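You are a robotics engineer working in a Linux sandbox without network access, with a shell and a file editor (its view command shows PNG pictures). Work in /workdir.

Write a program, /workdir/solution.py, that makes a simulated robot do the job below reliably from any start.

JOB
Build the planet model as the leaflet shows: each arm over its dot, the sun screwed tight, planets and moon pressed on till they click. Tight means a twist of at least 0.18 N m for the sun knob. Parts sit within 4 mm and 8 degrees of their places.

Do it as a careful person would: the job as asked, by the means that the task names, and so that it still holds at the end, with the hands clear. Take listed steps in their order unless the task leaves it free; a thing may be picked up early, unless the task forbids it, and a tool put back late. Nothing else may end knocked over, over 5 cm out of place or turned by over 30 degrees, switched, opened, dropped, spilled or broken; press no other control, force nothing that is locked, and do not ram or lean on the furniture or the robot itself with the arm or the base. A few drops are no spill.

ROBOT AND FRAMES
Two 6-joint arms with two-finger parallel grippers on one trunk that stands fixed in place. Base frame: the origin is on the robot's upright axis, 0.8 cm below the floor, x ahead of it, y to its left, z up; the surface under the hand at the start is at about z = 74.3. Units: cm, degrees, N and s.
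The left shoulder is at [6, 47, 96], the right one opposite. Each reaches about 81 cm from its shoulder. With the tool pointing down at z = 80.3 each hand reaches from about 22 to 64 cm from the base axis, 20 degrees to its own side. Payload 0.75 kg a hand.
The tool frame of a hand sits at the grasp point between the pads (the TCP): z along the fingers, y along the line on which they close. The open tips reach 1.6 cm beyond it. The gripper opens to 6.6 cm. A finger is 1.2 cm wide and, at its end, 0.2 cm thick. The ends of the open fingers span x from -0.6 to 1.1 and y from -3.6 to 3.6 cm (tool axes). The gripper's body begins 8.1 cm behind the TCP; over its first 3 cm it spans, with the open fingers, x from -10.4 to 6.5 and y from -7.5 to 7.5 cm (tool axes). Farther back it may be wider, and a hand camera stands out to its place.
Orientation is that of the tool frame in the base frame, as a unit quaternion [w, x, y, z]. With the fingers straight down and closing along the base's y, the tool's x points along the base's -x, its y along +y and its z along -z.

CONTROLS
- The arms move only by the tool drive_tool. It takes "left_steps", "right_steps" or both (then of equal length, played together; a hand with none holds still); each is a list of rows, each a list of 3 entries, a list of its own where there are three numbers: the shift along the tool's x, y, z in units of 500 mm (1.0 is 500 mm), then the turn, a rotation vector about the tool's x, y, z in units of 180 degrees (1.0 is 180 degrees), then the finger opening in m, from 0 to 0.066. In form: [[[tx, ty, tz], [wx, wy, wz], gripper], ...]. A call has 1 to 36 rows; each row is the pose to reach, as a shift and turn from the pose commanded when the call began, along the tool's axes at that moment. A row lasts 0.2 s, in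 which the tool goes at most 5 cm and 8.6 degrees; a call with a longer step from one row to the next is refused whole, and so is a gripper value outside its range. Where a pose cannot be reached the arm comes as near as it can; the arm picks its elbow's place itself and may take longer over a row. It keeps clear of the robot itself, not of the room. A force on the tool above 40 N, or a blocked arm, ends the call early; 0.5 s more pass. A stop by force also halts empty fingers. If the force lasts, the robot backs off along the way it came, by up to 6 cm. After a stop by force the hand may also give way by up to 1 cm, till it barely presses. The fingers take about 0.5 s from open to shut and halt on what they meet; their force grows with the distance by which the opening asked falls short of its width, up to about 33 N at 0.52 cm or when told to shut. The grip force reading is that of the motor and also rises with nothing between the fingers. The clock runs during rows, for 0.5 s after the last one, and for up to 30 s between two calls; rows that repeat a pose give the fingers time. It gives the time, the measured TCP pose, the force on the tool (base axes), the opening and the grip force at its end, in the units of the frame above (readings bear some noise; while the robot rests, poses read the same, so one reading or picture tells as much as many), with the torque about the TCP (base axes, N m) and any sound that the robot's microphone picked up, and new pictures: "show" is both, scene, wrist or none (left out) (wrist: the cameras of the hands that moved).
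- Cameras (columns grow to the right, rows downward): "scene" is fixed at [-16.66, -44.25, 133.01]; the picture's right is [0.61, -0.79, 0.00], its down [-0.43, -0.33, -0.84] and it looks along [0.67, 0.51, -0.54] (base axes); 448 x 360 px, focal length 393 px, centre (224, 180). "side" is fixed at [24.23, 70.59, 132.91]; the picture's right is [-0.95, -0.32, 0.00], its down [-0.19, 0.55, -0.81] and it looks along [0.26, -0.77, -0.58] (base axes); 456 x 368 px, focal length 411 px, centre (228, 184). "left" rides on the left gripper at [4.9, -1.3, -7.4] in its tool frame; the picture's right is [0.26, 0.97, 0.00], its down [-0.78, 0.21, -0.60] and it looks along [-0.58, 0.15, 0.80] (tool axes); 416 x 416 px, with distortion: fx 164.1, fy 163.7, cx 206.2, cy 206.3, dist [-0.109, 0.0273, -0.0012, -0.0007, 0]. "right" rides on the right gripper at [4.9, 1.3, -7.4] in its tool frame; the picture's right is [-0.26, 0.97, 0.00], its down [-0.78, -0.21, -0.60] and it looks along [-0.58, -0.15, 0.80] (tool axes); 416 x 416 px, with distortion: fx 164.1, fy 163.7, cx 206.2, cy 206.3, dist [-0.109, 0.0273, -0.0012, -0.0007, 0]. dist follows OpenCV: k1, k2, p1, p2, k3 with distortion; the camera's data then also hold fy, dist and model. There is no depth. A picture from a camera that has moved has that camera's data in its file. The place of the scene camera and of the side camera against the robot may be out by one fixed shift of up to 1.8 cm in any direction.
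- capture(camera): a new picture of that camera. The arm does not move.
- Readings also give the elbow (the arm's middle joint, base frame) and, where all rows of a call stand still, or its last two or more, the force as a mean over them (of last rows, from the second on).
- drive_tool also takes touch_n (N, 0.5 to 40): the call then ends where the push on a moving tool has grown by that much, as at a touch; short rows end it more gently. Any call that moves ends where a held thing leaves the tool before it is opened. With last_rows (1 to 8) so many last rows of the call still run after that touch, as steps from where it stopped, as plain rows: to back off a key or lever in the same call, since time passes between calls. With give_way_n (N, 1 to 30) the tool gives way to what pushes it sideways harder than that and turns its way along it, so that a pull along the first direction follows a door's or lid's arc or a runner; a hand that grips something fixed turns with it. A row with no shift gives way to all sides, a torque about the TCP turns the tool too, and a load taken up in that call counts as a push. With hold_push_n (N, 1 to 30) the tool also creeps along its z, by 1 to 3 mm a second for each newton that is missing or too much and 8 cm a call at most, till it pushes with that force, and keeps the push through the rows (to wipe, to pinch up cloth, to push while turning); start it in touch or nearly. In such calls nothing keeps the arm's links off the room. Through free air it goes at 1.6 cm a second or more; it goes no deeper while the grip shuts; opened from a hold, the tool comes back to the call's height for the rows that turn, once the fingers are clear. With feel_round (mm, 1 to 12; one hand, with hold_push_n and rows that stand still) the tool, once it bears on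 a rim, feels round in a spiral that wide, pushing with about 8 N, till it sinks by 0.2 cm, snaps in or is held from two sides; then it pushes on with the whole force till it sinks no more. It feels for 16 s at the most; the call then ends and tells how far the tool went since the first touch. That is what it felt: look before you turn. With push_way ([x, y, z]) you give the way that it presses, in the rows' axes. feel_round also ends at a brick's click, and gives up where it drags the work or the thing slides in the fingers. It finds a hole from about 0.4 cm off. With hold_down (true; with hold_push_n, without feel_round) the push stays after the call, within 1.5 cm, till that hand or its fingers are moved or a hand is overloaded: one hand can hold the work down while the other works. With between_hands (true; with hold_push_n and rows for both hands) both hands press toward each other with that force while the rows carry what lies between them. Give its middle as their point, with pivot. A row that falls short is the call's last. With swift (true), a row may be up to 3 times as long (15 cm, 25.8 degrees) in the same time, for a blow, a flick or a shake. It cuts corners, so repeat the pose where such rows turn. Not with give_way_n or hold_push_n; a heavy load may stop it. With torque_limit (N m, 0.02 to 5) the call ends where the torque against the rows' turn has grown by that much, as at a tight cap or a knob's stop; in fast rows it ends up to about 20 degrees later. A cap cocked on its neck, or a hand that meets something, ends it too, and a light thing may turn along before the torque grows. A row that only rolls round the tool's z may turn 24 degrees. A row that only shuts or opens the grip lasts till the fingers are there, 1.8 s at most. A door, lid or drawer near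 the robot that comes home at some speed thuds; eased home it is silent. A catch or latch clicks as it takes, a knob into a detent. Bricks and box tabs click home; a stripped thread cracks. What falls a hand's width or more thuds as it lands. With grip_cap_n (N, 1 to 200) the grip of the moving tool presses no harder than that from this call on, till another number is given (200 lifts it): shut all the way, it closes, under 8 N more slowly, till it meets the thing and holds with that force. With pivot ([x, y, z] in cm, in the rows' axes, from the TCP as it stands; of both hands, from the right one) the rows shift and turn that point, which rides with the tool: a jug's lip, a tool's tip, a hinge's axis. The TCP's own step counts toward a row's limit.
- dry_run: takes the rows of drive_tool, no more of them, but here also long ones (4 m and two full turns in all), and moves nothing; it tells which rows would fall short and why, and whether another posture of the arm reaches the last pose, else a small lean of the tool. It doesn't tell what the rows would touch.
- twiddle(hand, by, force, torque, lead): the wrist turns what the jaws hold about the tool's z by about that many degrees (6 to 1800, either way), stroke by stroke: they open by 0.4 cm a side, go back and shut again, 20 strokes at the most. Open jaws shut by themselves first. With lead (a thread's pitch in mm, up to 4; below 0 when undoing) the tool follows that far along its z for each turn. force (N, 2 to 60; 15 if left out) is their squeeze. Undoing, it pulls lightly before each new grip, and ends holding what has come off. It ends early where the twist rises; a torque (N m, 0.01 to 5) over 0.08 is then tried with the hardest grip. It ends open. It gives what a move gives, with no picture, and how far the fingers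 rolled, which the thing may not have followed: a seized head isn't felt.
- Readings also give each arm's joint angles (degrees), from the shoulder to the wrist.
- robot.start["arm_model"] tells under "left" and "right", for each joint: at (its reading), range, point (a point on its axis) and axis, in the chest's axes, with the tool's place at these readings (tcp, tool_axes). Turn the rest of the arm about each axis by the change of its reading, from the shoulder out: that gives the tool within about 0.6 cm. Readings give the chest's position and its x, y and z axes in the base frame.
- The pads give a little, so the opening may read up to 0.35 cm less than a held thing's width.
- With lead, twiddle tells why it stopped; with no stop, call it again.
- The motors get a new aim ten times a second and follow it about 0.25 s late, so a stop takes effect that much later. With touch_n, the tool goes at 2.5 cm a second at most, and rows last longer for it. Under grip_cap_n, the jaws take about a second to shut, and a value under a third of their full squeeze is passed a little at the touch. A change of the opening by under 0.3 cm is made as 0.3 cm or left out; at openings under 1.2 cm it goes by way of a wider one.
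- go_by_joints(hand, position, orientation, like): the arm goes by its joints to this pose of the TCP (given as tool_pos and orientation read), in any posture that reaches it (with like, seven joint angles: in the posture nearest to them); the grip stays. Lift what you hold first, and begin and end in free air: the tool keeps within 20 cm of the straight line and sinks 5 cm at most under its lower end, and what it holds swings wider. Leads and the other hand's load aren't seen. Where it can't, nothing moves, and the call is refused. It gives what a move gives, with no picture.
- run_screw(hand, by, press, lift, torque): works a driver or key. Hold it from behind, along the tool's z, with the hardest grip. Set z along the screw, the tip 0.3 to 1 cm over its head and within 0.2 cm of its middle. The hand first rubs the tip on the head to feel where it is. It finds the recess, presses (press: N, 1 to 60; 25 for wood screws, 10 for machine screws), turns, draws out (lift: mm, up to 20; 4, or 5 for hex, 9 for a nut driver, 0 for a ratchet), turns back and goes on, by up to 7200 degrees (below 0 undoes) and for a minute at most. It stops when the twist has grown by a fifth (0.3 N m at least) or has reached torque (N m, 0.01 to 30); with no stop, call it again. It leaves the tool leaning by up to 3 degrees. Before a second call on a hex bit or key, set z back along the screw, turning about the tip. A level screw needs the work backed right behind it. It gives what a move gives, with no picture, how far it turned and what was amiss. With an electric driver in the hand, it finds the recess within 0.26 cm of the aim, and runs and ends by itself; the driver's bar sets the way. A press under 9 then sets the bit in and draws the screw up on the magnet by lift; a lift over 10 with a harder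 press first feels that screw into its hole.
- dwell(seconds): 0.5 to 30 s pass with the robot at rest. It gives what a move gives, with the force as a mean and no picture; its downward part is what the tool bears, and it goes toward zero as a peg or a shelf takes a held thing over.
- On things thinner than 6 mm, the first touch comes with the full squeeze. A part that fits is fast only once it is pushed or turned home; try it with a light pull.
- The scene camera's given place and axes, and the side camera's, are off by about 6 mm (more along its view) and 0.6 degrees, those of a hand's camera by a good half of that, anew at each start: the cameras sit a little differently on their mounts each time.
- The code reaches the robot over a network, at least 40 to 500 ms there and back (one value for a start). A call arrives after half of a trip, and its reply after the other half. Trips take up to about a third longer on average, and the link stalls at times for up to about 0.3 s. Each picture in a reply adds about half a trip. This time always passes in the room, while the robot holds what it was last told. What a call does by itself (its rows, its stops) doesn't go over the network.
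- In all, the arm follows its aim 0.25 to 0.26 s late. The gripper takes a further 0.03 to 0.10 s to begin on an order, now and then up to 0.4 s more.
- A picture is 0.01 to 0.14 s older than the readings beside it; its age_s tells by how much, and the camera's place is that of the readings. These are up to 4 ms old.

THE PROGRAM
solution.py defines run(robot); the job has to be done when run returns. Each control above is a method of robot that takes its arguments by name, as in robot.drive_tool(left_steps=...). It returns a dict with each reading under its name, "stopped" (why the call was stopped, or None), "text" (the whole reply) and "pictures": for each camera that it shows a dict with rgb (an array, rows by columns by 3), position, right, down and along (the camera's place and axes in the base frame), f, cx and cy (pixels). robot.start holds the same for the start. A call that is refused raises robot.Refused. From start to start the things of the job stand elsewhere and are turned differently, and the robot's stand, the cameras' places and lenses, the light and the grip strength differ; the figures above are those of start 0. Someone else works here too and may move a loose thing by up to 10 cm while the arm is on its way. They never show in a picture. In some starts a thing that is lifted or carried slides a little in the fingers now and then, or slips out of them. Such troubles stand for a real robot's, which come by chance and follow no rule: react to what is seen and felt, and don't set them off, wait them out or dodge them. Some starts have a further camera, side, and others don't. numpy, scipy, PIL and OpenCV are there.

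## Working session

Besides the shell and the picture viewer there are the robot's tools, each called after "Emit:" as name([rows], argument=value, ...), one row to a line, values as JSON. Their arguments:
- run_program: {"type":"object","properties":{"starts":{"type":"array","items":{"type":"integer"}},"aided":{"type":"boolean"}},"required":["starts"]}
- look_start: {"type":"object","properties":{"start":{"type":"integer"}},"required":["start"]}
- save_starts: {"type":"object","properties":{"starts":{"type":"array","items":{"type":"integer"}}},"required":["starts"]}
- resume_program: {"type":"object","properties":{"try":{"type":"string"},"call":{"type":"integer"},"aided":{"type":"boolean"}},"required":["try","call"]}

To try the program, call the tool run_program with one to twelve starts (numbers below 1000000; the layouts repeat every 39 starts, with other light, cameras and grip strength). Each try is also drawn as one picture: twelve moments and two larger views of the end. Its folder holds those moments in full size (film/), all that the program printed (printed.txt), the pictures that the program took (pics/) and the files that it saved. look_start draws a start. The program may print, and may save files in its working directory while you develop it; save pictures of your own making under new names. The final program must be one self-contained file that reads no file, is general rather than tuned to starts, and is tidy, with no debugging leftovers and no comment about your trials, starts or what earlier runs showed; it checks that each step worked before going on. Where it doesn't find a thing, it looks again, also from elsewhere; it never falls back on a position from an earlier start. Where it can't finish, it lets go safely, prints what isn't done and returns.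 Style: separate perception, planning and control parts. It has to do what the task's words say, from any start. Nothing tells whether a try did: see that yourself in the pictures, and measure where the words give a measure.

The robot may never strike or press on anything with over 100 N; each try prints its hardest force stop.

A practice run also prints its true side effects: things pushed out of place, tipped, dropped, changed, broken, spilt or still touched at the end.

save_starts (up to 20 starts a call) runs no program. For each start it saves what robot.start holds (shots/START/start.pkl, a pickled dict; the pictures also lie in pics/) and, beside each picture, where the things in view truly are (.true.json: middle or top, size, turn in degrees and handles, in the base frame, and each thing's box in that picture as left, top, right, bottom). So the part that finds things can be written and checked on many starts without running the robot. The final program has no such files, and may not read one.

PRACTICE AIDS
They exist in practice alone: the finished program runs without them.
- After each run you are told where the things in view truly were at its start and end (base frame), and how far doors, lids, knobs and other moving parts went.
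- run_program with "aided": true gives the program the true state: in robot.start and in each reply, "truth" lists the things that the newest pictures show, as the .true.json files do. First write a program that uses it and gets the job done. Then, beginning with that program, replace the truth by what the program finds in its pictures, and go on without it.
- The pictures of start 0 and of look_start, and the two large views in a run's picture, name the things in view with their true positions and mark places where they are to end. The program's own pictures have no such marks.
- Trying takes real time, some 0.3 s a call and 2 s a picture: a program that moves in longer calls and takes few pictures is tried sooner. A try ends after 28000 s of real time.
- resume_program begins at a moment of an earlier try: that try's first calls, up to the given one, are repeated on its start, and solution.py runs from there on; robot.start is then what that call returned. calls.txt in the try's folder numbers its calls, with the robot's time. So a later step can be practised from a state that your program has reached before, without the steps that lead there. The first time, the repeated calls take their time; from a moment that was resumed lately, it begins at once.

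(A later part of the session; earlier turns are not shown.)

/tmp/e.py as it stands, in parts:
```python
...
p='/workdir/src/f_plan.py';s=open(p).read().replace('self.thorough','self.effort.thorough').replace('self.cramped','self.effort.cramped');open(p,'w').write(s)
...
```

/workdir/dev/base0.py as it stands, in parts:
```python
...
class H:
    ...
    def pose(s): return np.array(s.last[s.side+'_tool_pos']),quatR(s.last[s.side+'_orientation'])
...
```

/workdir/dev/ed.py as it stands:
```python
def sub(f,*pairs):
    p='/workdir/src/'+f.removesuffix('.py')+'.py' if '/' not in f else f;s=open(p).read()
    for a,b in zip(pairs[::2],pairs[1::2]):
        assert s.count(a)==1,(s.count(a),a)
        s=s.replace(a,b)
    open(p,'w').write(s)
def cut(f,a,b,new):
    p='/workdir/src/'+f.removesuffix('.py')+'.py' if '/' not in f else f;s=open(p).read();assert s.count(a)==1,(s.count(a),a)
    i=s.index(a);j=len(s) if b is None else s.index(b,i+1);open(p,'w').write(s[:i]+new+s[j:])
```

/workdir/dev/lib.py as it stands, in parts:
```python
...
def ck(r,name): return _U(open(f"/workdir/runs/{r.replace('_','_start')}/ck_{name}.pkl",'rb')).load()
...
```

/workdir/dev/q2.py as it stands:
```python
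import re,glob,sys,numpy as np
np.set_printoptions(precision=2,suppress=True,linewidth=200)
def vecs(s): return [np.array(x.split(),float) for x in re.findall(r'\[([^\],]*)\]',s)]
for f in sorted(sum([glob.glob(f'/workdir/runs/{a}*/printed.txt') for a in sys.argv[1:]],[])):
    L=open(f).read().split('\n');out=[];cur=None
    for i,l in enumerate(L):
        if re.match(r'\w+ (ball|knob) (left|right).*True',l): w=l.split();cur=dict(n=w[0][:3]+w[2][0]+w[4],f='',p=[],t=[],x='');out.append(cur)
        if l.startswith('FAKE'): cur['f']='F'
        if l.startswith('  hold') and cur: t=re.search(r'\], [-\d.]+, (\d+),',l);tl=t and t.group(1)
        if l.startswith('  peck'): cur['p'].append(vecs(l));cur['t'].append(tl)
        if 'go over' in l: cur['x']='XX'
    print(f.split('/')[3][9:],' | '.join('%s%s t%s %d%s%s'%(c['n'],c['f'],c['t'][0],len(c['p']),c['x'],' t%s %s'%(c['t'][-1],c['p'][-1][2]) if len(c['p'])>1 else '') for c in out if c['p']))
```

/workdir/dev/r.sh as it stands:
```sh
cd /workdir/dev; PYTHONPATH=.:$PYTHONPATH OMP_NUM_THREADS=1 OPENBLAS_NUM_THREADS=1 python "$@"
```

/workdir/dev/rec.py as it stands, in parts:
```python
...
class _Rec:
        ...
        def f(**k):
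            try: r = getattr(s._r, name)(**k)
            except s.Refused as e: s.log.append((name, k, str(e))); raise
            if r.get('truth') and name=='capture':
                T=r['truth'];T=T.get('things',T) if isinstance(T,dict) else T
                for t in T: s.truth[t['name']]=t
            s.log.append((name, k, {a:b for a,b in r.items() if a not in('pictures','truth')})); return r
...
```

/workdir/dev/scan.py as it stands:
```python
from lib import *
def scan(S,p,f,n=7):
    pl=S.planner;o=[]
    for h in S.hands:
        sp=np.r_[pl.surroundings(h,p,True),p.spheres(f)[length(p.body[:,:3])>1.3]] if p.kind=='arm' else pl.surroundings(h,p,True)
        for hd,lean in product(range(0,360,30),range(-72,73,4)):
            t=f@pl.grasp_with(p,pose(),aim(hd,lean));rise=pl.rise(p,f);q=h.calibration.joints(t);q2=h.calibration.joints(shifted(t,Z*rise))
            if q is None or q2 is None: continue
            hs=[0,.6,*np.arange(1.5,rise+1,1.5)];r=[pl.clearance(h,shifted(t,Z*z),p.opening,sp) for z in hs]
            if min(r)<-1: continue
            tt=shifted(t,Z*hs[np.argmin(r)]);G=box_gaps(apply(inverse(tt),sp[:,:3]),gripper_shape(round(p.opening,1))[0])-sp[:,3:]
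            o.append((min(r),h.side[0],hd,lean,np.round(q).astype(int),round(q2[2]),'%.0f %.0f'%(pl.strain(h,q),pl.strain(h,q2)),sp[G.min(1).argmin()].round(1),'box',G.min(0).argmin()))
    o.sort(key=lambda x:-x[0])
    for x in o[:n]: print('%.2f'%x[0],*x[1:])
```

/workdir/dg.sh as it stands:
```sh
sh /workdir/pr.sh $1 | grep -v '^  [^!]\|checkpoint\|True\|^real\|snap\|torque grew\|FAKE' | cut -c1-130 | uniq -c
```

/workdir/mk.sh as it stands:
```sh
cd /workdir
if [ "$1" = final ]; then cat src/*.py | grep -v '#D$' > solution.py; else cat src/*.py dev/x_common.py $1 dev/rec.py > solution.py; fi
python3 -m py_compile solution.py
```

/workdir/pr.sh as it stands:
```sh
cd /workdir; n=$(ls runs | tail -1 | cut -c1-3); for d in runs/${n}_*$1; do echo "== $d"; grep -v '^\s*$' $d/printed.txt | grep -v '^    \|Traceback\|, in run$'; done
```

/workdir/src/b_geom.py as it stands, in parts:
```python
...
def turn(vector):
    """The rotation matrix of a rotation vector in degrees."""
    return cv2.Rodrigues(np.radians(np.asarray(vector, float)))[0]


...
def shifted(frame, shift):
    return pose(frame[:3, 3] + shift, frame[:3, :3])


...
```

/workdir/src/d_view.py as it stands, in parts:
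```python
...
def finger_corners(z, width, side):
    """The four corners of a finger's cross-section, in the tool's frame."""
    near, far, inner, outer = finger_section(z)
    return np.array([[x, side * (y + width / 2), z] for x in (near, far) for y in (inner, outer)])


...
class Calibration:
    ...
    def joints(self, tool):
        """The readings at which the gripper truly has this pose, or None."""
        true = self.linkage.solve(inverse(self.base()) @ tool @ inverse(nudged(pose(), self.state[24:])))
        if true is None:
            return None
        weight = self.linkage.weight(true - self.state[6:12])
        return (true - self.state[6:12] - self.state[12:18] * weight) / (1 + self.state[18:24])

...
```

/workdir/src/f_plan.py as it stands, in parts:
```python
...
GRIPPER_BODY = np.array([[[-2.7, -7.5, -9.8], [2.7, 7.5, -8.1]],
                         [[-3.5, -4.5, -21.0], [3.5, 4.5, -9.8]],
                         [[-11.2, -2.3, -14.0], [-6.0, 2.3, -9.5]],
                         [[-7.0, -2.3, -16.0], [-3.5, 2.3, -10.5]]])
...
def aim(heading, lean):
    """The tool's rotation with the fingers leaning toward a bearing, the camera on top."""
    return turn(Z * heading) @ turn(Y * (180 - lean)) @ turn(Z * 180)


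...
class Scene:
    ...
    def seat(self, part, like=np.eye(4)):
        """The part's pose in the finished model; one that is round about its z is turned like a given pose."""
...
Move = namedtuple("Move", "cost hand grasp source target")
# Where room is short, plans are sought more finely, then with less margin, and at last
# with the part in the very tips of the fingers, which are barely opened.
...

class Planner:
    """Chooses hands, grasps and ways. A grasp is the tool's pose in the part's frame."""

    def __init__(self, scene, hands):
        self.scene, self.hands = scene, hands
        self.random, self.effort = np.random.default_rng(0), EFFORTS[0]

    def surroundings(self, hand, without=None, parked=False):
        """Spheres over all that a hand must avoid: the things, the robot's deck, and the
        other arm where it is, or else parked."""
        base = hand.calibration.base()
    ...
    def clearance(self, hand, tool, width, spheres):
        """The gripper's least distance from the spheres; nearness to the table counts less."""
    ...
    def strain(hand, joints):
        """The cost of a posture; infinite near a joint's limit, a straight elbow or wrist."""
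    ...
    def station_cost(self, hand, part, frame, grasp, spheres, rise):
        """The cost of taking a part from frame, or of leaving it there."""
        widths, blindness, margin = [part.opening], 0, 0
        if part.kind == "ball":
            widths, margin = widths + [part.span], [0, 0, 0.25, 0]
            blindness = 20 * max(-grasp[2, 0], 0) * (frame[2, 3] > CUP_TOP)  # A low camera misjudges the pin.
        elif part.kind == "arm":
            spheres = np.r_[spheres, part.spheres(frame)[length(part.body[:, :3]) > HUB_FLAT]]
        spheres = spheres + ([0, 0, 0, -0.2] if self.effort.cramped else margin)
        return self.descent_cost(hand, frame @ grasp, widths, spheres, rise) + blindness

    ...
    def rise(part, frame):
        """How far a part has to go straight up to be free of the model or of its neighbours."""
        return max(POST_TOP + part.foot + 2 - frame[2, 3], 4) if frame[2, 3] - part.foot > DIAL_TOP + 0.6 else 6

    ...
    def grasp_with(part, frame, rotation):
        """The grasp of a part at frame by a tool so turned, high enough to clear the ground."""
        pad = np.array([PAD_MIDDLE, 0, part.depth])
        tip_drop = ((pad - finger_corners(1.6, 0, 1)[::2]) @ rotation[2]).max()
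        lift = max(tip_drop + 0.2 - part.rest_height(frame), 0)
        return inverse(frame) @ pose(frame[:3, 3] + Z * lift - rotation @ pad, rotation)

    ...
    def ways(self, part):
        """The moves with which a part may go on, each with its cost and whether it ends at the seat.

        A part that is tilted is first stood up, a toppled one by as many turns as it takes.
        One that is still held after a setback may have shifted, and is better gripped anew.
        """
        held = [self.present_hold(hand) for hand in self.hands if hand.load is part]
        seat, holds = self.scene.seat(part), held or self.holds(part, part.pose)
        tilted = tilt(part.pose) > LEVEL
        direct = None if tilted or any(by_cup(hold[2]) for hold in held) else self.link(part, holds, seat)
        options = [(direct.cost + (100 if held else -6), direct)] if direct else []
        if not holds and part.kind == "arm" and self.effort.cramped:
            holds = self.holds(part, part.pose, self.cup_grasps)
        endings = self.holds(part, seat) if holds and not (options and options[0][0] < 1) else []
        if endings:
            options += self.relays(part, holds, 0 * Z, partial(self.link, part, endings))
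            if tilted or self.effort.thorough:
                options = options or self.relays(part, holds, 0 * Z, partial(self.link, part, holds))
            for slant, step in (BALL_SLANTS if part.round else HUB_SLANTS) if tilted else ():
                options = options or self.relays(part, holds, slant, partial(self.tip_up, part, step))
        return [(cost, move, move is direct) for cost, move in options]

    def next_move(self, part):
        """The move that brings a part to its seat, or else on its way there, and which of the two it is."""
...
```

```bash
cd /workdir && sed -n 1,40p src/d_view.py; cat > /tmp/a.py <<'E'
from scan import *
import lib
S=ck('052_54','mercuryball1');p=S.scene.parts[9];pl=S.planner;seat=S.scene.seat(p)
@lru_cache
def fine(width):
    levels = [-8.1, *np.arange(-5.2,1.61,.1)]
    sections = np.array([[finger_corners(z, width, side) for z in levels] for side in (-1, 1)])
    slabs = np.concatenate([sections[:, 1:], sections[:, :-1]], 2).reshape(-1, 8, 3)
    corners = [[*corner, 0.6] for box in GRIPPER_BODY for corner in product(*box.T)]
    corners += [[*corner, 0] for corner in sections.reshape(-1, 3)]
    return np.r_[GRIPPER_BODY, np.stack([slabs.min(1), slabs.max(1)], 1)], np.array(corners)
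coarse=lib.gripper_shape
def scan2(S,p,f,roll,n=3):
    pl=S.planner
    for h in S.hands:
      for leans in (range(-54,0,3),range(0,45,2)):
        sp=pl.surroundings(h,p,True);o=[]
        for hd,lean in product(range(0,360,5),leans):
            R=aim(hd,lean)@turn(Z*roll)
            t=f@pl.grasp_with(p,pose(),R);rise=pl.rise(p,f);q=h.calibration.joints(t);q2=h.calibration.joints(shifted(t,Z*rise))
            if q is None or q2 is None or pl.strain(h,q)+pl.strain(h,q2)>12: continue
            hs=[0,.6,*np.arange(1.5,rise+1,1.5)];r=[min(pl.clearance(h,shifted(t,Z*z),w,sp) for w in (p.opening,p.span)) for z in hs]
            if min(r)<-.6: continue
            lib.gripper_shape=fine;e=[pl.clearance(h,t,w,sp) for w in (p.opening,p.span)];lib.gripper_shape=coarse
            o.append((min(r),np.array(e),h.side[0],hd,lean,'ytilt %.2f'%R[2,1],np.round(q).astype(int),round(q2[2]),'%.0f %.0f'%(pl.strain(h,q),pl.strain(h,q2))))
        o.sort(key=lambda x:-x[0])
        for x in o[:n]: print('roll',roll,'%.2f'%x[0],*x[1:])
p.depth=1.25;p.opening=p.span+.5
for r in (0,-20,20,-30,30): scan2(S,p,seat,r,1)
E
time sh dev/r.sh /tmp/a.py
```

```text
# ======================================================================================
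# Perception: where the hand is
# ======================================================================================

# Cross-sections of a finger: z, least and greatest x, inner and outer y beyond the opening.
FINGER = np.array([[-8.1, -2.4, 2.4, 0.7, 3.0],
                   [-6.0, -2.6, 2.8, 0.7, 3.0],
                   [-5.2, -2.55, 2.8, 0.66, 3.0],
                   [-4.0, -2.11, 1.98, 0.54, 2.66],
                   [1.6, -0.1, 0.84, -0.01, 0.24]])


def finger_section(z):
    return [np.interp(z, FINGER[:, 0], column) for column in FINGER.T[1:]]


def finger_corners(z, width, side):
    """The four corners of a finger's cross-section, in the tool's frame."""
    near, far, inner, outer = finger_section(z)
    return np.array([[x, side * (y + width / 2), z] for x in (near, far) for y in (inner, outer)])


def tone(rgb):
    """Colours as brightness, redness and blueness, scaled so that distances are telling."""
    mixture = np.array([[0.33, 1.4, 0], [0.34, -1.4, -1.1], [0.33, 0, 1.1]])
    return (np.log(np.asarray(rgb) + 20.0) @ mixture).astype(np.float32)


class View:
    """A picture, its lens and the pose of its camera."""

    def __init__(self, picture):
        self.rgb = np.asarray(picture["rgb"], np.float32)
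        self.focal = np.array([picture["f"], picture.get("fy", picture["f"])])
        self.centre = np.array([picture["cx"], picture["cy"]]) - 0.35
        self.distortion = np.array(picture.get("dist", np.zeros(5)), float)
        axes = np.array([picture["right"], picture["down"], picture["along"]]).T
        self.pose = pose(picture["position"], Rotation.from_matrix(axes).as_matrix())
        self.clear, self.located = np.ones(self.rgb.shape[:2], np.uint8), False
roll 0 -0.10 [0.07 0.29] r 260 -54 ytilt -0.00 [ 30  61  36  50  60 -77] 32 1 2
roll 0 -0.24 [-0.06  0.17] r 75 44 ytilt 0.00 [ 32  61  34  38  61 116] 27 1 3
roll -20 -0.56 [-0.26 -0.42] l 145 -39 ytilt -0.22 [-44  58  35  11  52 -40] 26 1 4
roll -20 -0.10 [0.09 0.24] r 260 -54 ytilt -0.28 [ 30  61  38  51  59 -98] 33 1 1
roll -20 -0.18 [0.   0.16] r 75 44 ytilt 0.24 [32 61 32 37 62 97] 25 1 6
roll 20 0.05 [0.21 0.31] r 260 -54 ytilt 0.28 [ 30  62  35  50  61 -56] 30 1 2
roll 20 -0.16 [0.03 0.26] r 75 44 ytilt -0.24 [ 32  60  35  38  60 136] 29 1 2
roll -30 -0.40 [-0.12 -0.27] l 135 -39 ytilt -0.31 [-42  57  38   1  49 -35] 31 1 2
roll -30 0.03 [0.26 0.22] r 260 -54 ytilt -0.40 [  30   60   38   51   59 -108] 34 1 1
roll -30 0.01 [0.19 0.28] r 75 44 ytilt 0.35 [32 62 31 37 62 87] 23 2 8
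roll 30 -0.03 [0.13 0.22] r 260 -54 ytilt 0.40 [ 30  62  34  50  61 -46] 29 1 2
roll 30 -0.27 [-0.09  0.14] r 75 44 ytilt -0.35 [ 32  60  36  38  60 146] 30 1 2
real	0m9.792s
user	0m9.650s
sys	0m0.116s
```

```bash
cd /workdir && cat > /tmp/a.py <<'E'
from ed import *
cut('f_plan','# Where room is short','\n\nclass Planner','''# Where room is short, plans are sought more finely, then with a leeway taken off the boxes
# round the gripper, and at last with the part in the very tips of barely opened fingers.
Effort = namedtuple("Effort", "thorough leeway depth jaw_room")
EFFORTS = [Effort(False, 0, 0, 1.2), Effort(True, 0, 0, 1.2), Effort(True, 0.2, 0.9, 1.2),
           Effort(True, 0.2, 1.25, 0.5), Effort(True, 0.5, 1.25, 0.5)]
''')
sub('f_plan','([0, 0, 0, -0.2] if self.effort.cramped else margin)','([0, 0, 0, -self.effort.leeway] if self.effort.leeway else margin)',
'and self.effort.cramped:','and self.effort.leeway:')
E
sh dev/r.sh /tmp/a.py; grep -n cramped src/*.py
cat > /tmp/a.py <<'E'
from scan import *
import lib
S=ck('052_54','mercuryball1');p=S.scene.parts[9];pl=S.planner
for k in range(3):
    t=time.time();m,fin=pl.next_move(p);print(time.time()-t,pl.effort,fin,m.cost,m.hand.side,np.degrees(np.arcsin(m.grasp[2,0])),m.target[:3,3]);p.pose=m.target
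    if fin: break
E
sh dev/r.sh /tmp/a.py; sh mk.sh dev/x_0.py
```

```text
40.16119194030762 Effort(thorough=True, leeway=0.5, depth=1.25, jaw_room=0.5) True 5.858166171348142 right 45.00000000000001 [ 6.02 -2.61 13.04]
```

Emit:
run_program(starts=[93,98,104,68,69,70,74,75,78,80,81,86], aided=true)

```text
start 93: the program ran to its end; ended at 4894 s after 2365 calls; force stops 5, the hardest at 40 N; side effects: planets jupiter on the floor; picture: runs/053_start93/film.png
truly, at the start (base frame, cm): star dial middle [54.5, -0.1, 81.3], turned 101.0 degrees; saturn arm middle [34.1, 22.8, 79.9], turned -84.0 degrees; jupiter arm middle [38.7, -24.6, 79.3], turned -84.0 degrees; mars arm middle [39.9, 24.6, 78.7], turned -84.0 degrees; earth arm middle [44.7, -24.0, 78.0], turned -84.0 degrees; venus arm middle [58.6, 29.7, 77.4], turned 3.0 degrees; mercury arm middle [69.4, -24.2, 76.7], turned -115.0 degrees; spacer collar middle [57.2, 19.8, 75.6], turned -116.0 degrees; saturn ball middle [45.6, 33.0, 76.4], turned 20.0 degrees; jupiter ball middle [56.2, -30.6, 76.8], turned 96.0 degrees; mars ball middle [53.2, 18.8, 76.0], turned 173.0 degrees; earth ball middle [57.4, -25.0, 76.2], turned 64.0 degrees; moon ball middle [46.5, -32.3, 75.8], turned -23.0 degrees; venus ball middle [35.4, 32.8, 76.1], turned 170.0 degrees; mercury ball middle [34.3, 3.3, 75.9], turned -105.0 degrees; sun knob middle [50.6, -20.0, 77.1], turned 137.0 degrees
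truly, at the end (base frame, cm): star dial middle [47.0, -16.1, 81.3], turned 85.0 degrees; saturn arm middle [46.6, -21.4, 82.6], turned -95.0 degrees; jupiter arm middle [47.4, -11.5, 83.2], turned 85.0 degrees; mars arm middle [43.6, -17.6, 83.9], turned -156.0 degrees; earth arm middle [51.1, -14.2, 84.5], turned 26.0 degrees; venus arm middle [45.3, -14.9, 85.1], turned 145.0 degrees; mercury arm middle [48.2, -17.0, 85.8], turned -35.0 degrees; spacer collar middle [47.0, -16.2, 85.9], turned -151.0 degrees; saturn ball middle [44.6, 5.7, 76.4], turned -4.0 degrees; jupiter ball middle [37.4, -97.4, 2.4], turned -140.0 degrees; mars ball middle [41.4, 3.1, 76.0], turned 155.0 degrees; earth ball middle [53.2, -13.2, 88.1], turned 39.0 degrees; moon ball middle [55.9, -11.9, 87.8], turned -74.0 degrees; venus ball middle [42.8, -13.1, 88.1], turned -9.0 degrees; mercury ball middle [50.2, -18.3, 87.8], turned -26.0 degrees; sun knob middle [47.0, -16.1, 88.7], turned 86.0 degrees

start 98: the program ran to its end; ended at 1705 s after 1128 calls; force stops 0; side effects: none; picture: runs/053_start98/film.png
truly, at the start (base frame, cm): star dial middle [50.6, 0.7, 80.7], turned -89.0 degrees; saturn arm middle [34.9, 24.0, 79.3], turned -89.0 degrees; jupiter arm middle [35.4, -23.7, 78.7], turned -89.0 degrees; mars arm middle [40.9, 25.3, 78.1], turned -89.0 degrees; earth arm middle [41.4, -23.5, 77.4], turned -89.0 degrees; venus arm middle [49.0, 21.7, 76.8], turned 94.0 degrees; mercury arm middle [64.2, -23.2, 76.1], turned -24.0 degrees; spacer collar middle [53.3, 28.2, 75.0], turned -89.0 degrees; saturn ball middle [60.1, 28.8, 75.8], turned -89.0 degrees; jupiter ball middle [65.5, -30.9, 76.2], turned 47.0 degrees; mars ball middle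 [44.9, 33.7, 75.4], turned -73.0 degrees; earth ball middle [33.7, 1.2, 75.6], turned 92.0 degrees; moon ball middle [50.2, -28.9, 75.2], turned 119.0 degrees; venus ball middle [57.8, 19.3, 75.5], turned -145.0 degrees; mercury ball middle [30.6, -14.0, 74.5], turned -55.0 degrees; sun knob middle [32.2, 8.9, 76.5], turned 130.0 degrees
truly, at the end (base frame, cm): star dial middle [50.1, 1.0, 80.7], turned -89.0 degrees; saturn arm middle [50.0, 6.3, 82.0], turned 91.0 degrees; jupiter arm middle [50.1, -3.6, 82.6], turned -89.0 degrees; mars arm middle [53.3, 2.9, 83.3], turned 31.0 degrees; earth arm middle [46.2, -1.3, 83.9], turned -150.0 degrees; venus arm middle [52.0, -0.1, 84.5], turned -29.0 degrees; mercury arm middle [48.8, 1.7, 85.2], turned 151.0 degrees; spacer collar middle [50.0, 0.9, 85.3], turned -170.0 degrees; saturn ball middle [49.9, 12.6, 87.8], turned -104.0 degrees; jupiter ball middle [50.2, -9.0, 88.1], turned 77.0 degrees; mars ball middle [57.3, 5.3, 87.4], turned -28.0 degrees; earth ball middle [44.2, -2.5, 87.5], turned 79.0 degrees; moon ball middle [41.6, -4.0, 87.1], turned 137.0 degrees; venus ball middle [54.6, -1.6, 87.5], turned -170.0 degrees; mercury ball middle [46.7, 2.8, 87.2], turned 140.0 degrees; sun knob middle [50.1, 1.0, 88.1], turned 119.0 degrees

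start 104: the program ran to its end; ended at 1915 s after 1095 calls; force stops 0; side effects: none; picture: runs/053_start104/film.png
truly, at the start (base frame, cm): star dial middle [49.7, 2.1, 80.1], turned -95.0 degrees; saturn arm middle [36.5, 26.9, 78.7], turned -95.0 degrees; jupiter arm middle [31.8, -24.2, 78.1], turned -81.0 degrees; mars arm middle [42.6, 27.5, 77.4], turned -95.0 degrees; earth arm middle [38.2, -21.0, 76.7], turned -95.0 degrees; venus arm middle [53.6, 30.8, 76.1], turned 3.0 degrees; mercury arm middle [45.5, -20.4, 75.5], turned 119.0 degrees; spacer collar middle [30.5, 12.4, 74.0], turned -160.0 degrees; saturn ball middle [62.8, 27.5, 75.2], turned 41.0 degrees; jupiter ball middle [57.5, -23.0, 75.5], turned -24.0 degrees; mars ball middle [60.9, 33.7, 74.8], turned -172.0 degrees; earth ball middle [33.5, -3.4, 75.0], turned -131.0 degrees; moon ball middle [41.7, -28.6, 74.6], turned 102.0 degrees; venus ball middle [59.4, 16.7, 74.9], turned 170.0 degrees; mercury ball middle [34.1, 1.2, 74.7], turned -62.0 degrees; sun knob middle [30.9, -9.5, 75.9], turned -47.0 degrees
truly, at the end (base frame, cm): star dial middle [49.6, 1.8, 80.1], turned -95.0 degrees; saturn arm middle [50.1, 7.2, 81.3], turned 84.0 degrees; jupiter arm middle [49.1, -2.7, 82.0], turned -96.0 degrees; mars arm middle [53.0, 3.4, 82.6], turned 25.0 degrees; earth arm middle [45.5, 0.0, 83.2], turned -156.0 degrees; venus arm middle [51.3, 0.5, 83.9], turned -36.0 degrees; mercury arm middle [48.4, 2.7, 84.5], turned 144.0 degrees; spacer collar middle [49.6, 1.8, 84.7], turned -174.0 degrees; saturn ball middle [50.7, 13.3, 87.2], turned 26.0 degrees; jupiter ball middle [48.5, -8.1, 87.5], turned -23.0 degrees; mars ball middle [57.2, 5.3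, 86.8], turned -171.0 degrees; earth ball middle [43.4, -1.0, 86.9], turned -50.0 degrees; moon ball middle [40.6, -2.2, 86.5], turned 176.0 degrees; venus ball middle [53.8, -1.2, 86.8], turned 123.0 degrees; mercury ball middle [46.5, 4.0, 86.6], turned -46.0 degrees; sun knob middle [49.6, 1.8, 87.5], turned -83.0 degrees

start 68: the program ran to its end; ended at 1693 s after 925 calls; force stops 0; side effects: none; picture: runs/053_start68/film.png
truly, at the start (base frame, cm): star dial middle [46.7, 0.5, 81.5], turned -88.0 degrees; saturn arm middle [30.5, 23.6, 80.1], turned -88.0 degrees; jupiter arm middle [32.2, -24.1, 79.4], turned -88.0 degrees; mars arm middle [36.4, 24.9, 78.8], turned -88.0 degrees; earth arm middle [55.0, -28.6, 77.8], turned 1.0 degrees; venus arm middle [45.4, 19.7, 77.5], turned -149.0 degrees; mercury arm middle [38.0, -21.8, 76.9], turned -64.0 degrees; spacer collar middle [53.0, 34.6, 75.7], turned -38.0 degrees; saturn ball middle [57.8, 23.6, 76.6], turned 20.0 degrees; jupiter ball middle [56.9, -22.3, 76.9], turned 83.0 degrees; mars ball middle [52.4, 21.8, 76.2], turned -31.0 degrees; earth ball middle [30.3, -4.8, 76.3], turned 126.0 degrees; moon ball middle [62.2, -21.8, 76.0], turned 128.0 degrees; venus ball middle [44.0, 33.2, 76.3], turned -11.0 degrees; mercury ball middle [49.5, -16.0, 76.1], turned -85.0 degrees; sun knob middle [32.3, -12.2, 77.3], turned -88.0 degrees
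truly, at the end (base frame, cm): star dial middle [46.4, 0.4, 81.5], turned -87.0 degrees; saturn arm middle [46.1, 5.8, 82.7], turned 93.0 degrees; jupiter arm middle [46.6, -4.1, 83.3], turned -87.0 degrees; mars arm middle [49.6, 2.5, 84.0], turned 33.0 degrees; earth arm middle [42.7, -2.2, 84.6], turned -145.0 degrees; venus arm middle [48.4, -0.5, 85.3], turned -26.0 degrees; mercury arm middle [45.1, 1.1, 85.9], turned 153.0 degrees; spacer collar middle [46.4, 0.4, 86.1], turned -106.0 degrees; saturn ball middle [45.8, 12.0, 88.6], turned 5.0 degrees; jupiter ball middle [46.9, -9.6, 88.8], turned 100.0 degrees; mars ball middle [53.5, 5.0, 88.1], turned -47.0 degrees; earth ball middle [40.8, -3.5, 88.3], turned -130.0 degrees; moon ball middle [38.4, -5.2, 87.9], turned 145.0 degrees; venus ball middle [51.1, -1.9, 88.2], turned -13.0 degrees; mercury ball middle [43.0, 2.1, 88.0], turned -100.0 degrees; sun knob middle [46.4, 0.4, 88.8], turned 150.0 degrees

start 69: the program ran to its end; ended at 1745 s after 1081 calls; force stops 0; side effects: none; picture: runs/053_start69/film.png
truly, at the start (base frame, cm): star dial middle [46.4, 4.1, 80.8], turned -88.0 degrees; saturn arm middle [30.3, 27.1, 79.4], turned -88.0 degrees; jupiter arm middle [31.7, -23.1, 78.7], turned -85.0 degrees; mars arm middle [36.2, 28.5, 78.1], turned -88.0 degrees; earth arm middle [28.8, 7.4, 77.1], turned 90.0 degrees; venus arm middle [47.3, 23.5, 76.8], turned 126.0 degrees; mercury arm middle [44.5, -23.1, 76.2], turned -47.0 degrees; spacer collar middle [47.8, 35.8, 75.0], turned 23.0 degrees; saturn ball middle [55.9, 21.9, 75.9], turned 67.0 degrees; jupiter ball middle [51.2, -20.8, 76.2], turned 51.0 degrees; mars ball middle [41.4, 19.8, 75.5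], turned -53.0 degrees; earth ball middle [26.4, -8.8, 74.8], turned -114.0 degrees; moon ball middle [49.5, -13.0, 75.3], turned -99.0 degrees; venus ball middle [41.4, 34.9, 75.6], turned 75.0 degrees; mercury ball middle [67.0, -14.8, 74.4], turned -31.0 degrees; sun knob middle [37.6, -15.6, 76.6], turned 177.0 degrees
truly, at the end (base frame, cm): star dial middle [45.9, 4.1, 80.8], turned -86.0 degrees; saturn arm middle [45.6, 9.4, 82.0], turned 93.0 degrees; jupiter arm middle [46.2, -0.5, 82.7], turned -87.0 degrees; mars arm middle [49.1, 6.2, 83.3], turned 33.0 degrees; earth arm middle [42.2, 1.7, 83.9], turned -147.0 degrees; venus arm middle [47.9, 3.1, 84.6], turned -27.0 degrees; mercury arm middle [44.6, 4.8, 85.2], turned 153.0 degrees; spacer collar middle [45.9, 4.1, 85.4], turned -85.0 degrees; saturn ball middle [45.2, 15.7, 87.9], turned 53.0 degrees; jupiter ball middle [46.5, -5.9, 88.2], turned 38.0 degrees; mars ball middle [52.9, 8.7, 87.4], turned -23.0 degrees; earth ball middle [40.2, 0.4, 87.6], turned 97.0 degrees; moon ball middle [37.7, -1.3, 87.2], turned -87.0 degrees; venus ball middle [50.6, 1.7, 87.5], turned -15.0 degrees; mercury ball middle [42.5, 5.8, 87.3], turned -31.0 degrees; sun knob middle [45.9, 4.1, 88.2], turned 168.0 degrees

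start 70: the program ran to its end; ended at 1768 s after 1113 calls; force stops 0; side effects: none; picture: runs/053_start70/film.png
truly, at the start (base frame, cm): star dial middle [50.6, 1.9, 80.9], turned 179.0 degrees; saturn arm middle [33.3, 28.4, 79.3], turned -94.0 degrees; jupiter arm middle [29.8, -26.0, 78.7], turned -108.0 degrees; mars arm middle [40.3, 26.0, 78.3], turned -92.0 degrees; earth arm middle [38.7, -22.8, 77.5], turned -92.0 degrees; venus arm middle [46.3, 25.9, 76.9], turned -92.0 degrees; mercury arm middle [53.5, -16.8, 76.3], turned -129.0 degrees; spacer collar middle [51.9, 33.9, 75.2], turned -151.0 degrees; saturn ball middle [60.7, 33.1, 76.0], turned -165.0 degrees; jupiter ball middle [49.9, -31.4, 76.3], turned -11.0 degrees; mars ball middle [59.4, 20.6, 75.6], turned -92.0 degrees; earth ball middle [42.9, -15.9, 75.8], turned -14.0 degrees; moon ball middle [33.9, -6.6, 75.4], turned 143.0 degrees; venus ball middle [32.1, 4.2, 75.7], turned -89.0 degrees; mercury ball middle [59.0, -25.8, 75.5], turned 136.0 degrees; sun knob middle [57.7, -30.6, 76.7], turned -88.0 degrees
truly, at the end (base frame, cm): star dial middle [50.4, 2.2, 80.9], turned 179.0 degrees; saturn arm middle [55.8, 2.1, 82.2], turned -1.0 degrees; jupiter arm middle [45.8, 2.1, 82.8], turned -179.0 degrees; mars arm middle [52.2, -1.1, 83.4], turned -61.0 degrees; earth arm middle [48.3, 6.1, 84.1], turned 118.0 degrees; venus arm middle [49.3, 0.3, 84.7], turned -121.0 degrees; mercury arm middle [51.2, 3.4, 85.4], turned 58.0 degrees; spacer collar middle [50.4, 2.2, 85.5], turned 133.0 degrees; saturn ball middle [62.0, 2.0, 88.0], turned 119.0 degrees; jupiter ball middle [40.4, 2.0, 88.3], turned -11.0 degrees; mars ball middle [54.4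, -5.2, 87.6], turned -92.0 degrees; earth ball middle [47.2, 8.2, 87.7], turned -24.0 degrees; moon ball middle [45.8, 10.8, 87.3], turned -171.0 degrees; venus ball middle [47.7, -2.3, 87.6], turned -90.0 degrees; mercury ball middle [52.4, 5.4, 87.4], turned 164.0 degrees; sun knob middle [50.4, 2.2, 88.3], turned -168.0 degrees

start 74: the program ran to its end; ended at 1776 s after 1149 calls; force stops 0; side effects: none; picture: runs/053_start74/film.png
truly, at the start (base frame, cm): star dial middle [51.0, 3.4, 80.3], turned -93.0 degrees; saturn arm middle [37.0, 27.8, 78.9], turned -93.0 degrees; jupiter arm middle [34.2, -19.8, 78.2], turned -93.0 degrees; mars arm middle [43.2, 24.9, 77.6], turned 93.0 degrees; earth arm middle [40.2, -20.1, 76.9], turned -93.0 degrees; venus arm middle [55.2, 36.8, 76.3], turned 11.0 degrees; mercury arm middle [52.7, -18.3, 75.7], turned -153.0 degrees; spacer collar middle [48.2, 34.8, 74.5], turned -3.0 degrees; saturn ball middle [53.6, 27.8, 75.4], turned 105.0 degrees; jupiter ball middle [66.1, -26.5, 74.7], turned -110.0 degrees; mars ball middle [64.3, 33.6, 75.0], turned 152.0 degrees; earth ball middle [45.4, -18.9, 75.2], turned -81.0 degrees; venus ball middle [41.8, 37.6, 75.1], turned -28.0 degrees; mercury ball middle [63.5, -17.8, 74.9], turned 38.0 degrees; sun knob middle [31.8, -4.5, 76.1], turned -109.0 degrees; green project board middle [48.8, 3.5, 73.8], turned -93.0 degrees
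truly, at the end (base frame, cm): star dial middle [50.6, 3.5, 80.3], turned -93.0 degrees; saturn arm middle [50.9, 8.8, 81.5], turned 86.0 degrees; jupiter arm middle [50.2, -1.1, 82.2], turned -95.0 degrees; mars arm middle [54.0, 5.1, 82.8], turned 26.0 degrees; earth arm middle [46.6, 1.5, 83.4], turned -154.0 degrees; venus arm middle [52.4, 2.3, 84.1], turned -34.0 degrees; mercury arm middle [49.4, 4.3, 84.7], turned 146.0 degrees; spacer collar middle [50.6, 3.5, 84.9], turned -81.0 degrees; saturn ball middle [51.3, 15.0, 87.4], turned 120.0 degrees; jupiter ball middle [49.8, -6.5, 87.6], turned -39.0 degrees; mars ball middle [58.1, 7.2, 87.0], turned 135.0 degrees; earth ball middle [44.5, 0.5, 87.1], turned -4.0 degrees; moon ball middle [41.8, -0.8, 86.7], turned -11.0 degrees; venus ball middle [54.9, 0.6, 87.0], turned -60.0 degrees; mercury ball middle [47.5, 5.6, 86.8], turned 44.0 degrees; sun knob middle [50.6, 3.5, 87.7], turned 161.0 degrees

start 75: the program ran to its end; ended at 1977 s after 1032 calls; force stops 0; side effects: none; picture: runs/053_start75/film.png
truly, at the start (base frame, cm): star dial middle [44.0, 9.6, 80.3], turned -88.0 degrees; saturn arm middle [27.7, 32.6, 78.9], turned -88.0 degrees; jupiter arm middle [28.2, -14.1, 78.1], turned 68.0 degrees; mars arm middle [33.7, 34.0, 77.6], turned -88.0 degrees; earth arm middle [38.4, -15.5, 76.6], turned -93.0 degrees; venus arm middle [41.2, 40.2, 76.3], turned 75.0 degrees; mercury arm middle [44.8, -14.1, 75.7], turned -160.0 degrees; spacer collar middle [44.3, 32.2, 74.5], turned -109.0 degrees; saturn ball middle [53.8, 41.9, 75.4], turned -170.0 degrees; jupiter ball middle [44.2, -19.8, 75.7], turned 76.0 degrees; mars ball middle [51.6, 28.5, 75.0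], turned 78.0 degrees; earth ball middle [51.3, -7.2, 75.2], turned -125.0 degrees; moon ball middle [60.8, -19.7, 73.8], turned 57.0 degrees; venus ball middle [53.9, 32.8, 75.1], turned -105.0 degrees; mercury ball middle [47.3, -23.8, 74.9], turned 78.0 degrees; sun knob middle [27.8, 3.9, 76.1], turned 178.0 degrees
truly, at the end (base frame, cm): star dial middle [43.7, 9.6, 80.3], turned -88.0 degrees; saturn arm middle [43.5, 15.0, 81.5], turned 92.0 degrees; jupiter arm middle [43.8, 5.0, 82.1], turned -89.0 degrees; mars arm middle [46.9, 11.6, 82.8], turned 31.0 degrees; earth arm middle [39.9, 7.3, 83.4], turned -149.0 degrees; venus arm middle [45.6, 8.6, 84.1], turned -28.0 degrees; mercury arm middle [42.4, 10.3, 84.7], turned 151.0 degrees; spacer collar middle [43.7, 9.7, 84.9], turned -156.0 degrees; saturn ball middle [43.3, 21.2, 87.4], turned 160.0 degrees; jupiter ball middle [43.9, -0.4, 87.6], turned 106.0 degrees; mars ball middle [50.9, 14.0, 86.9], turned 122.0 degrees; earth ball middle [37.9, 6.1, 87.1], turned -133.0 degrees; moon ball middle [35.3, 4.5, 86.7], turned 129.0 degrees; venus ball middle [48.3, 7.1, 87.0], turned 151.0 degrees; mercury ball middle [40.4, 11.4, 86.8], turned 154.0 degrees; sun knob middle [43.7, 9.6, 87.6], turned 62.0 degrees

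start 78: the program ran to its end; ended at 1636 s after 893 calls; force stops 0; side effects: none; picture: runs/053_start78/film.png
truly, at the start (base frame, cm): star dial middle [46.3, -3.0, 80.5], turned -95.0 degrees; saturn arm middle [32.8, 21.8, 79.1], turned -95.0 degrees; jupiter arm middle [29.0, -25.8, 78.5], turned -95.0 degrees; mars arm middle [43.3, 30.2, 77.9], turned 160.0 degrees; earth arm middle [35.0, -26.2, 77.2], turned -95.0 degrees; venus arm middle [43.9, 21.3, 76.6], turned -110.0 degrees; mercury arm middle [42.3, -31.0, 75.9], turned 100.0 degrees; spacer collar middle [51.9, 14.7, 74.8], turned 177.0 degrees; saturn ball middle [57.6, 28.4, 75.7], turned -136.0 degrees; jupiter ball middle [56.9, -23.8, 76.0], turned -107.0 degrees; mars ball middle [32.4, 32.2, 75.2], turned -6.0 degrees; earth ball middle [46.0, -19.3, 75.4], turned -1.0 degrees; moon ball middle [42.3, -18.1, 75.0], turned 75.0 degrees; venus ball middle [29.2, 11.1, 75.4], turned -83.0 degrees; mercury ball middle [29.8, -0.4, 75.1], turned -175.0 degrees; sun knob middle [30.5, -13.9, 76.4], turned -95.0 degrees
truly, at the end (base frame, cm): star dial middle [45.2, -4.1, 80.5], turned -95.0 degrees; saturn arm middle [45.7, 1.2, 81.8], turned 84.0 degrees; jupiter arm middle [44.7, -8.7, 82.4], turned -96.0 degrees; mars arm middle [48.7, -2.6, 83.1], turned 24.0 degrees; earth arm middle [41.1, -5.9, 83.7], turned -156.0 degrees; venus arm middle [47.0, -5.4, 84.3], turned -36.0 degrees; mercury arm middle [44.0, -3.3, 85.0], turned 144.0 degrees; spacer collar middle [45.3, -4.1, 85.2], turned -142.0 degrees; saturn ball middle [46.4, 7.4, 87.7], turned -166.0 degrees; jupiter ball middle [44.2, -14.1, 87.9], turned -107.0 degrees; mars ball middle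 [52.9, -0.7, 87.2], turned 69.0 degrees; earth ball middle [39.0, -6.9, 87.3], turned -94.0 degrees; moon ball middle [36.2, -8.1, 87.0], turned 110.0 degrees; venus ball middle [49.4, -7.2, 87.3], turned -99.0 degrees; mercury ball middle [42.1, -1.9, 87.1], turned -147.0 degrees; sun knob middle [45.2, -4.1, 87.9], turned 158.0 degrees

start 80: the program ran to its end; ended at 1702 s after 1003 calls; force stops 0; side effects: none; picture: runs/053_start80/film.png
truly, at the start (base frame, cm): star dial middle [51.5, -4.8, 80.1], turned -87.0 degrees; saturn arm middle [35.0, 18.0, 78.7], turned -87.0 degrees; jupiter arm middle [36.5, -28.3, 77.9], turned -81.0 degrees; mars arm middle [40.9, 19.4, 77.4], turned -87.0 degrees; earth arm middle [43.2, -29.3, 76.7], turned -87.0 degrees; venus arm middle [46.9, 19.8, 76.1], turned -87.0 degrees; mercury arm middle [49.1, -27.4, 75.5], turned -87.0 degrees; spacer collar middle [34.9, 6.9, 74.3], turned 86.0 degrees; saturn ball middle [61.6, 25.6, 75.2], turned -96.0 degrees; jupiter ball middle [60.1, -30.5, 75.5], turned 5.0 degrees; mars ball middle [58.8, 14.8, 74.8], turned -132.0 degrees; earth ball middle [52.4, -33.4, 75.0], turned -165.0 degrees; moon ball middle [50.5, -39.9, 73.8], turned 31.0 degrees; venus ball middle [34.4, -8.6, 74.9], turned 31.0 degrees; mercury ball middle [52.0, -21.4, 74.7], turned -88.0 degrees; sun knob middle [33.5, -14.2, 75.9], turned -120.0 degrees
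truly, at the end (base frame, cm): star dial middle [51.5, -5.3, 80.1], turned -87.0 degrees; saturn arm middle [51.2, 0.1, 81.3], turned 93.0 degrees; jupiter arm middle [51.7, -9.8, 82.0], turned -88.0 degrees; mars arm middle [54.7, -3.3, 82.6], turned 32.0 degrees; earth arm middle [47.8, -7.8, 83.2], turned -146.0 degrees; venus arm middle [53.4, -6.3, 83.9], turned -28.0 degrees; mercury arm middle [50.2, -4.6, 84.5], turned 152.0 degrees; spacer collar middle [51.5, -5.3, 84.7], turned 75.0 degrees; saturn ball middle [50.9, 6.3, 87.2], turned -141.0 degrees; jupiter ball middle [51.9, -15.3, 87.4], turned 19.0 degrees; mars ball middle [58.6, -0.8, 86.8], turned -147.0 degrees; earth ball middle [45.9, -9.1, 86.9], turned -106.0 degrees; moon ball middle [43.4, -10.8, 86.5], turned 40.0 degrees; venus ball middle [56.1, -7.7, 86.8], turned -4.0 degrees; mercury ball middle [48.1, -3.5, 86.6], turned 153.0 degrees; sun knob middle [51.5, -5.3, 87.5], turned -156.0 degrees

start 81: the program ran to its end; ended at 1604 s after 976 calls; force stops 0; side effects: none; picture: runs/053_start81/film.png
truly, at the start (base frame, cm): star dial middle [49.3, -0.2, 80.2], turned -84.0 degrees; saturn arm middle [39.8, 31.7, 78.6], turned -175.0 degrees; jupiter arm middle [36.7, -25.9, 78.2], turned -84.0 degrees; mars arm middle [37.3, 23.3, 77.6], turned -84.0 degrees; earth arm middle [42.6, -25.1, 76.8], turned -84.0 degrees; venus arm middle [55.0, 22.0, 76.2], turned 98.0 degrees; mercury arm middle [52.2, -23.0, 75.6], turned -145.0 degrees; spacer collar middle [56.7, 34.6, 74.5], turned -155.0 degrees; saturn ball middle [51.3, 29.0, 75.3], turned 98.0 degrees; jupiter ball middle [64.0, -16.4, 75.6], turned 161.0 degrees; mars ball middle [42.9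, 17.5, 74.9], turned 126.0 degrees; earth ball middle [51.6, -16.7, 75.1], turned 145.0 degrees; moon ball middle [33.0, -26.7, 74.7], turned 148.0 degrees; venus ball middle [31.2, 18.0, 75.0], turned 105.0 degrees; mercury ball middle [58.1, -19.8, 74.8], turned 50.0 degrees; sun knob middle [33.5, -10.9, 76.0], turned -27.0 degrees
truly, at the end (base frame, cm): star dial middle [49.1, -0.1, 80.2], turned -83.0 degrees; saturn arm middle [48.5, 5.2, 81.5], turned 96.0 degrees; jupiter arm middle [49.6, -4.7, 82.1], turned -83.0 degrees; mars arm middle [52.1, 2.2, 82.7], turned 37.0 degrees; earth arm middle [45.5, -2.8, 83.4], turned -144.0 degrees; venus arm middle [51.1, -1.0, 84.0], turned -24.0 degrees; mercury arm middle [47.8, 0.5, 84.7], turned 156.0 degrees; spacer collar middle [49.1, -0.1, 84.8], turned 133.0 degrees; saturn ball middle [47.8, 11.4, 87.3], turned 67.0 degrees; jupiter ball middle [50.2, -10.1, 87.6], turned -169.0 degrees; mars ball middle [55.8, 4.9, 86.9], turned 157.0 degrees; earth ball middle [43.6, -4.2, 87.0], turned 174.0 degrees; moon ball middle [41.2, -5.9, 86.6], turned 99.0 degrees; venus ball middle [53.9, -2.2, 86.9], turned 91.0 degrees; mercury ball middle [45.6, 1.4, 86.7], turned 52.0 degrees; sun knob middle [49.1, -0.1, 87.6], turned -32.0 degrees

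start 86: the program ran to its end; ended at 1893 s after 1113 calls; force stops 0; side effects: none; picture: runs/053_start86/film.png
truly, at the start (base frame, cm): star dial middle [51.9, -6.9, 81.6], turned -86.0 degrees; saturn arm middle [36.3, 18.5, 80.1], turned -89.0 degrees; jupiter arm middle [35.7, -23.5, 79.4], turned 88.0 degrees; mars arm middle [45.4, 21.1, 79.0], turned -33.0 degrees; earth arm middle [44.1, -31.5, 78.3], turned -86.0 degrees; venus arm middle [46.3, 10.6, 77.7], turned 95.0 degrees; mercury arm middle [50.5, -26.1, 77.0], turned 119.0 degrees; spacer collar middle [51.3, 11.8, 75.9], turned 54.0 degrees; saturn ball middle [59.6, 25.4, 76.8], turned 109.0 degrees; jupiter ball middle [45.5, -40.6, 77.1], turned 162.0 degrees; mars ball middle [58.3, 10.9, 76.3], turned -86.0 degrees; earth ball middle [35.3, -8.7, 76.5], turned -101.0 degrees; moon ball middle [39.8, -36.9, 76.1], turned 105.0 degrees; venus ball middle [32.2, 14.0, 76.5], turned 86.0 degrees; mercury ball middle [66.1, -29.8, 76.2], turned -9.0 degrees; sun knob middle [32.4, 1.4, 77.5], turned 93.0 degrees
truly, at the end (base frame, cm): star dial middle [51.8, -7.7, 81.6], turned -83.0 degrees; saturn arm middle [51.2, -2.4, 82.9], turned 96.0 degrees; jupiter arm middle [52.3, -12.3, 83.5], turned -84.0 degrees; mars arm middle [54.9, -5.5, 84.1], turned 36.0 degrees; earth arm middle [48.2, -10.4, 84.8], turned -143.0 degrees; venus arm middle [53.8, -8.7, 85.4], turned -24.0 degrees; mercury arm middle [50.5, -7.1, 86.1], turned 155.0 degrees; spacer collar middle [51.8, -7.8, 86.2], turned -7.0 degrees; saturn ball middle [50.6, 3.8, 88.8], turned 109.0 degrees; jupiter ball middle [52.8, -17.7, 89.0], turned 60.0 degrees; mars ball middle [58.6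, -2.9, 88.3], turned -137.0 degrees; earth ball middle [46.3, -11.8, 88.4], turned -56.0 degrees; moon ball middle [43.9, -13.6, 88.0], turned 68.0 degrees; venus ball middle [56.5, -9.9, 88.4], turned 68.0 degrees; mercury ball middle [48.3, -6.2, 88.1], turned 25.0 degrees; sun knob middle [51.8, -7.8, 89.0], turned -86.0 degrees
```

```bash
cd /workdir; sh dg.sh | grep -v "False" | cut -c1-150; python dev/q2.py 053
```

```text
      1 == runs/053_start104
      1 Setback: the earth ball does not go over its pin
      1 The planet model is built.
      1 == runs/053_start68
      1 The planet model is built.
      1 == runs/053_start69
      1   !! None stopped in row 7 (left hand): the held thing left the tool; the commanded pose is now the measured one
      1 Setback: stopped in row 7 (left hand): the held thing left the tool; the commanded pose is now the measured one
      1 The planet model is built.
      1 == runs/053_start70
      1 Setback: the earth ball does not go over its pin
      1 The planet model is built.
      1 == runs/053_start74
      1 The planet model is built.
      1 == runs/053_start75
      1   !! None stopped in row 5 (left hand): the held thing left the tool; the commanded pose is now the measured one
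      1 Setback: stopped in row 5 (left hand): the held thing left the tool; the commanded pose is now the measured one
      1 The planet model is built.
      1 == runs/053_start78
      1 The planet model is built.
      1 == runs/053_start80
      1 The planet model is built.
      1 == runs/053_start81
      1 The planet model is built.
      1 == runs/053_start86
      1 The planet model is built.
      1 == runs/053_start93
      1 Setback: the mercury arm is not in the fingers
      1   !! None stopped in row 1 (right hand): the held thing left the tool; the commanded pose is now the measured one
      1 Setback: stopped in row 1 (right hand): the held thing left the tool; the commanded pose is now the measured one
      1 Setback: the mercury arm is not where it was
      1 Setback: the mercury ball does not go over its pin
      1   !! None stopped in row 2 (right hand): the force on the tool passed its limit at 40 N (the readings are from after the stop); th
      1 Setback: stopped in row 2 (right hand): the force on the tool passed its limit at 40 N (the readings are from after the stop); the
      1   !! None stopped in row 4 (right hand): the force on the tool passed its limit at 40 N (the readings are from after the stop); th
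      1 Setback: stopped in row 4 (right hand): the force on the tool passed its limit at 40 N (the readings are from after the stop); the
      1   !! thud, thud None
      1   !! None stopped in row 4 (right hand): the force on the tool passed its limit at 40 N (the readings are from after the stop); th
      1 Setback: stopped in row 4 (right hand): the force on the tool passed its limit at 40 N (the readings are from after the stop); the
      1   !! None stopped in row 3 (right hand): the force on the tool passed its limit at 40 N (the readings are from after the stop); th
      1 Setback: stopped in row 3 (right hand): the force on the tool passed its limit at 40 N (the readings are from after the stop); the
      1   !! None stopped in row 3 (right hand): the force on the tool passed its limit at 40 N (the readings are from after the stop); th
      1 Setback: stopped in row 3 (right hand): the force on the tool passed its limit at 40 N (the readings are from after the stop); the
      5 Setback: the mars ball is not where it was
     10 Setback: the saturn ball is not where it was
      4 Setback: the jupiter ball is nowhere to be seen
      1 Not done: mars ball, saturn ball, jupiter ball
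      1 == runs/053_start98
      1 Setback: the mercury arm is not where it was
      1 The planet model is built.
104 sunl30 t0 1 | venr35 t1 1 | merl30 t0 1 | marl35 t0 2 t1 [-0.02 -0.02  0.18] | moor30 t1 1 | earr30 t0 6XX t2 [-0.1   0.04  0.49] | earr30 t0 1 | satl30 t0 1 | jupr30 t1 1
68 sunr35 t1 1 | venr35 t0 1 | merr30 t1 1 | marl30 t1 1 | moor22 t0 1 | earr30 t0 1 | satl30 t0 1 | jupr30 t0 1
69 sunr35 t1 1 | venl22 t0 2 t1 [-0.03 -0.05  0.02] | merl35 t1 1 | marl30 t0 1 | moor30 t1 1 | earr30 t1 3 t0 [0.09 0.03 0.14] | satl30 t0 2 t1 [-0.08  0.02  0.1 ] | jupr35 t0 1
70 sunr35 t1 1 | venr30 t0 1 | merl35 t0 1 | marl40 t1 1 | mool30 t0 1 | earl40 t1 6XX t1 [-0.01 -0.1   0.36] | earl30 t1 1 | satl-45 t0 1 | jupr35 t0 1
74 sunl30 t0 1 | venr40 t0 3 t1 [-0.05  0.08  0.06] | merl35 t0 1 | marl35 t0 1 | moor12 t0 1 | earr30 t1 1 | satl30 t0 1 | jupr30 t1 1
75 sunl40 t0 1 | venl22 t0 2 t1 [-0.06 -0.03 -0.01] | merl30 t0 1 | marl30 t0 1 | moor30 t0 1 | earr30 t0 1 | satl30 t0 3 t1 [-0.01  0.04  0.1 ] | jupr30 t1 1
78 sunr35 t0 1 | venr30 t0 1 | merl30 t1 1 | marl35 t0 1 | moor22 t1 3 t1 [-0.05  0.04 -0.01] | earr30 t0 1 | satl30 t0 1 | jupr30 t0 1
80 sunr30 t0 1 | venr35 t1 1 | merr30 t0 1 | marl40 t0 1 | moor30 t1 1 | earr30 t0 1 | satl30 t0 1 | jupr30 t0 1
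81 sunr35 t0 1 | venr40 t0 4 t2 [0.04 0.08 0.08] | merr30 t1 1 | marl35 t0 2 t1 [ 0.08 -0.03  0.17] | moor30 t0 1 | earr30 t0 2 t1 [-0.01  0.03  0.04] | satl30 t0 1 | jupr35 t1 4 t1 [-0.07  0.05  0.02]
86 sunr35 t0 1 | venr35 t0 3 t0 [-0.1   0.    0.07] | merr30 t0 2 t1 [0.   0.02 0.02] | marr40 t1 1 | moor30 t0 2 t1 [ 0.   -0.02  0.02] | earr22 t0 1 | satl35 t0 1 | jupr30 t1 1
93 sunr40 t0 1 | venl30 t1 1 | merr45 t0 6XX t1 [-0.18 -0.06  0.38] | merr51 t0 1 | moor30 t0 1 | earr22 t0 1
98 sunl35 t1 1 | venr35 t0 1 | merr35 t0 1 | marl35 t0 1 | moor30 t0 1 | earr22 t0 1 | satl30 t2 1 | jupr30 t0 1
```

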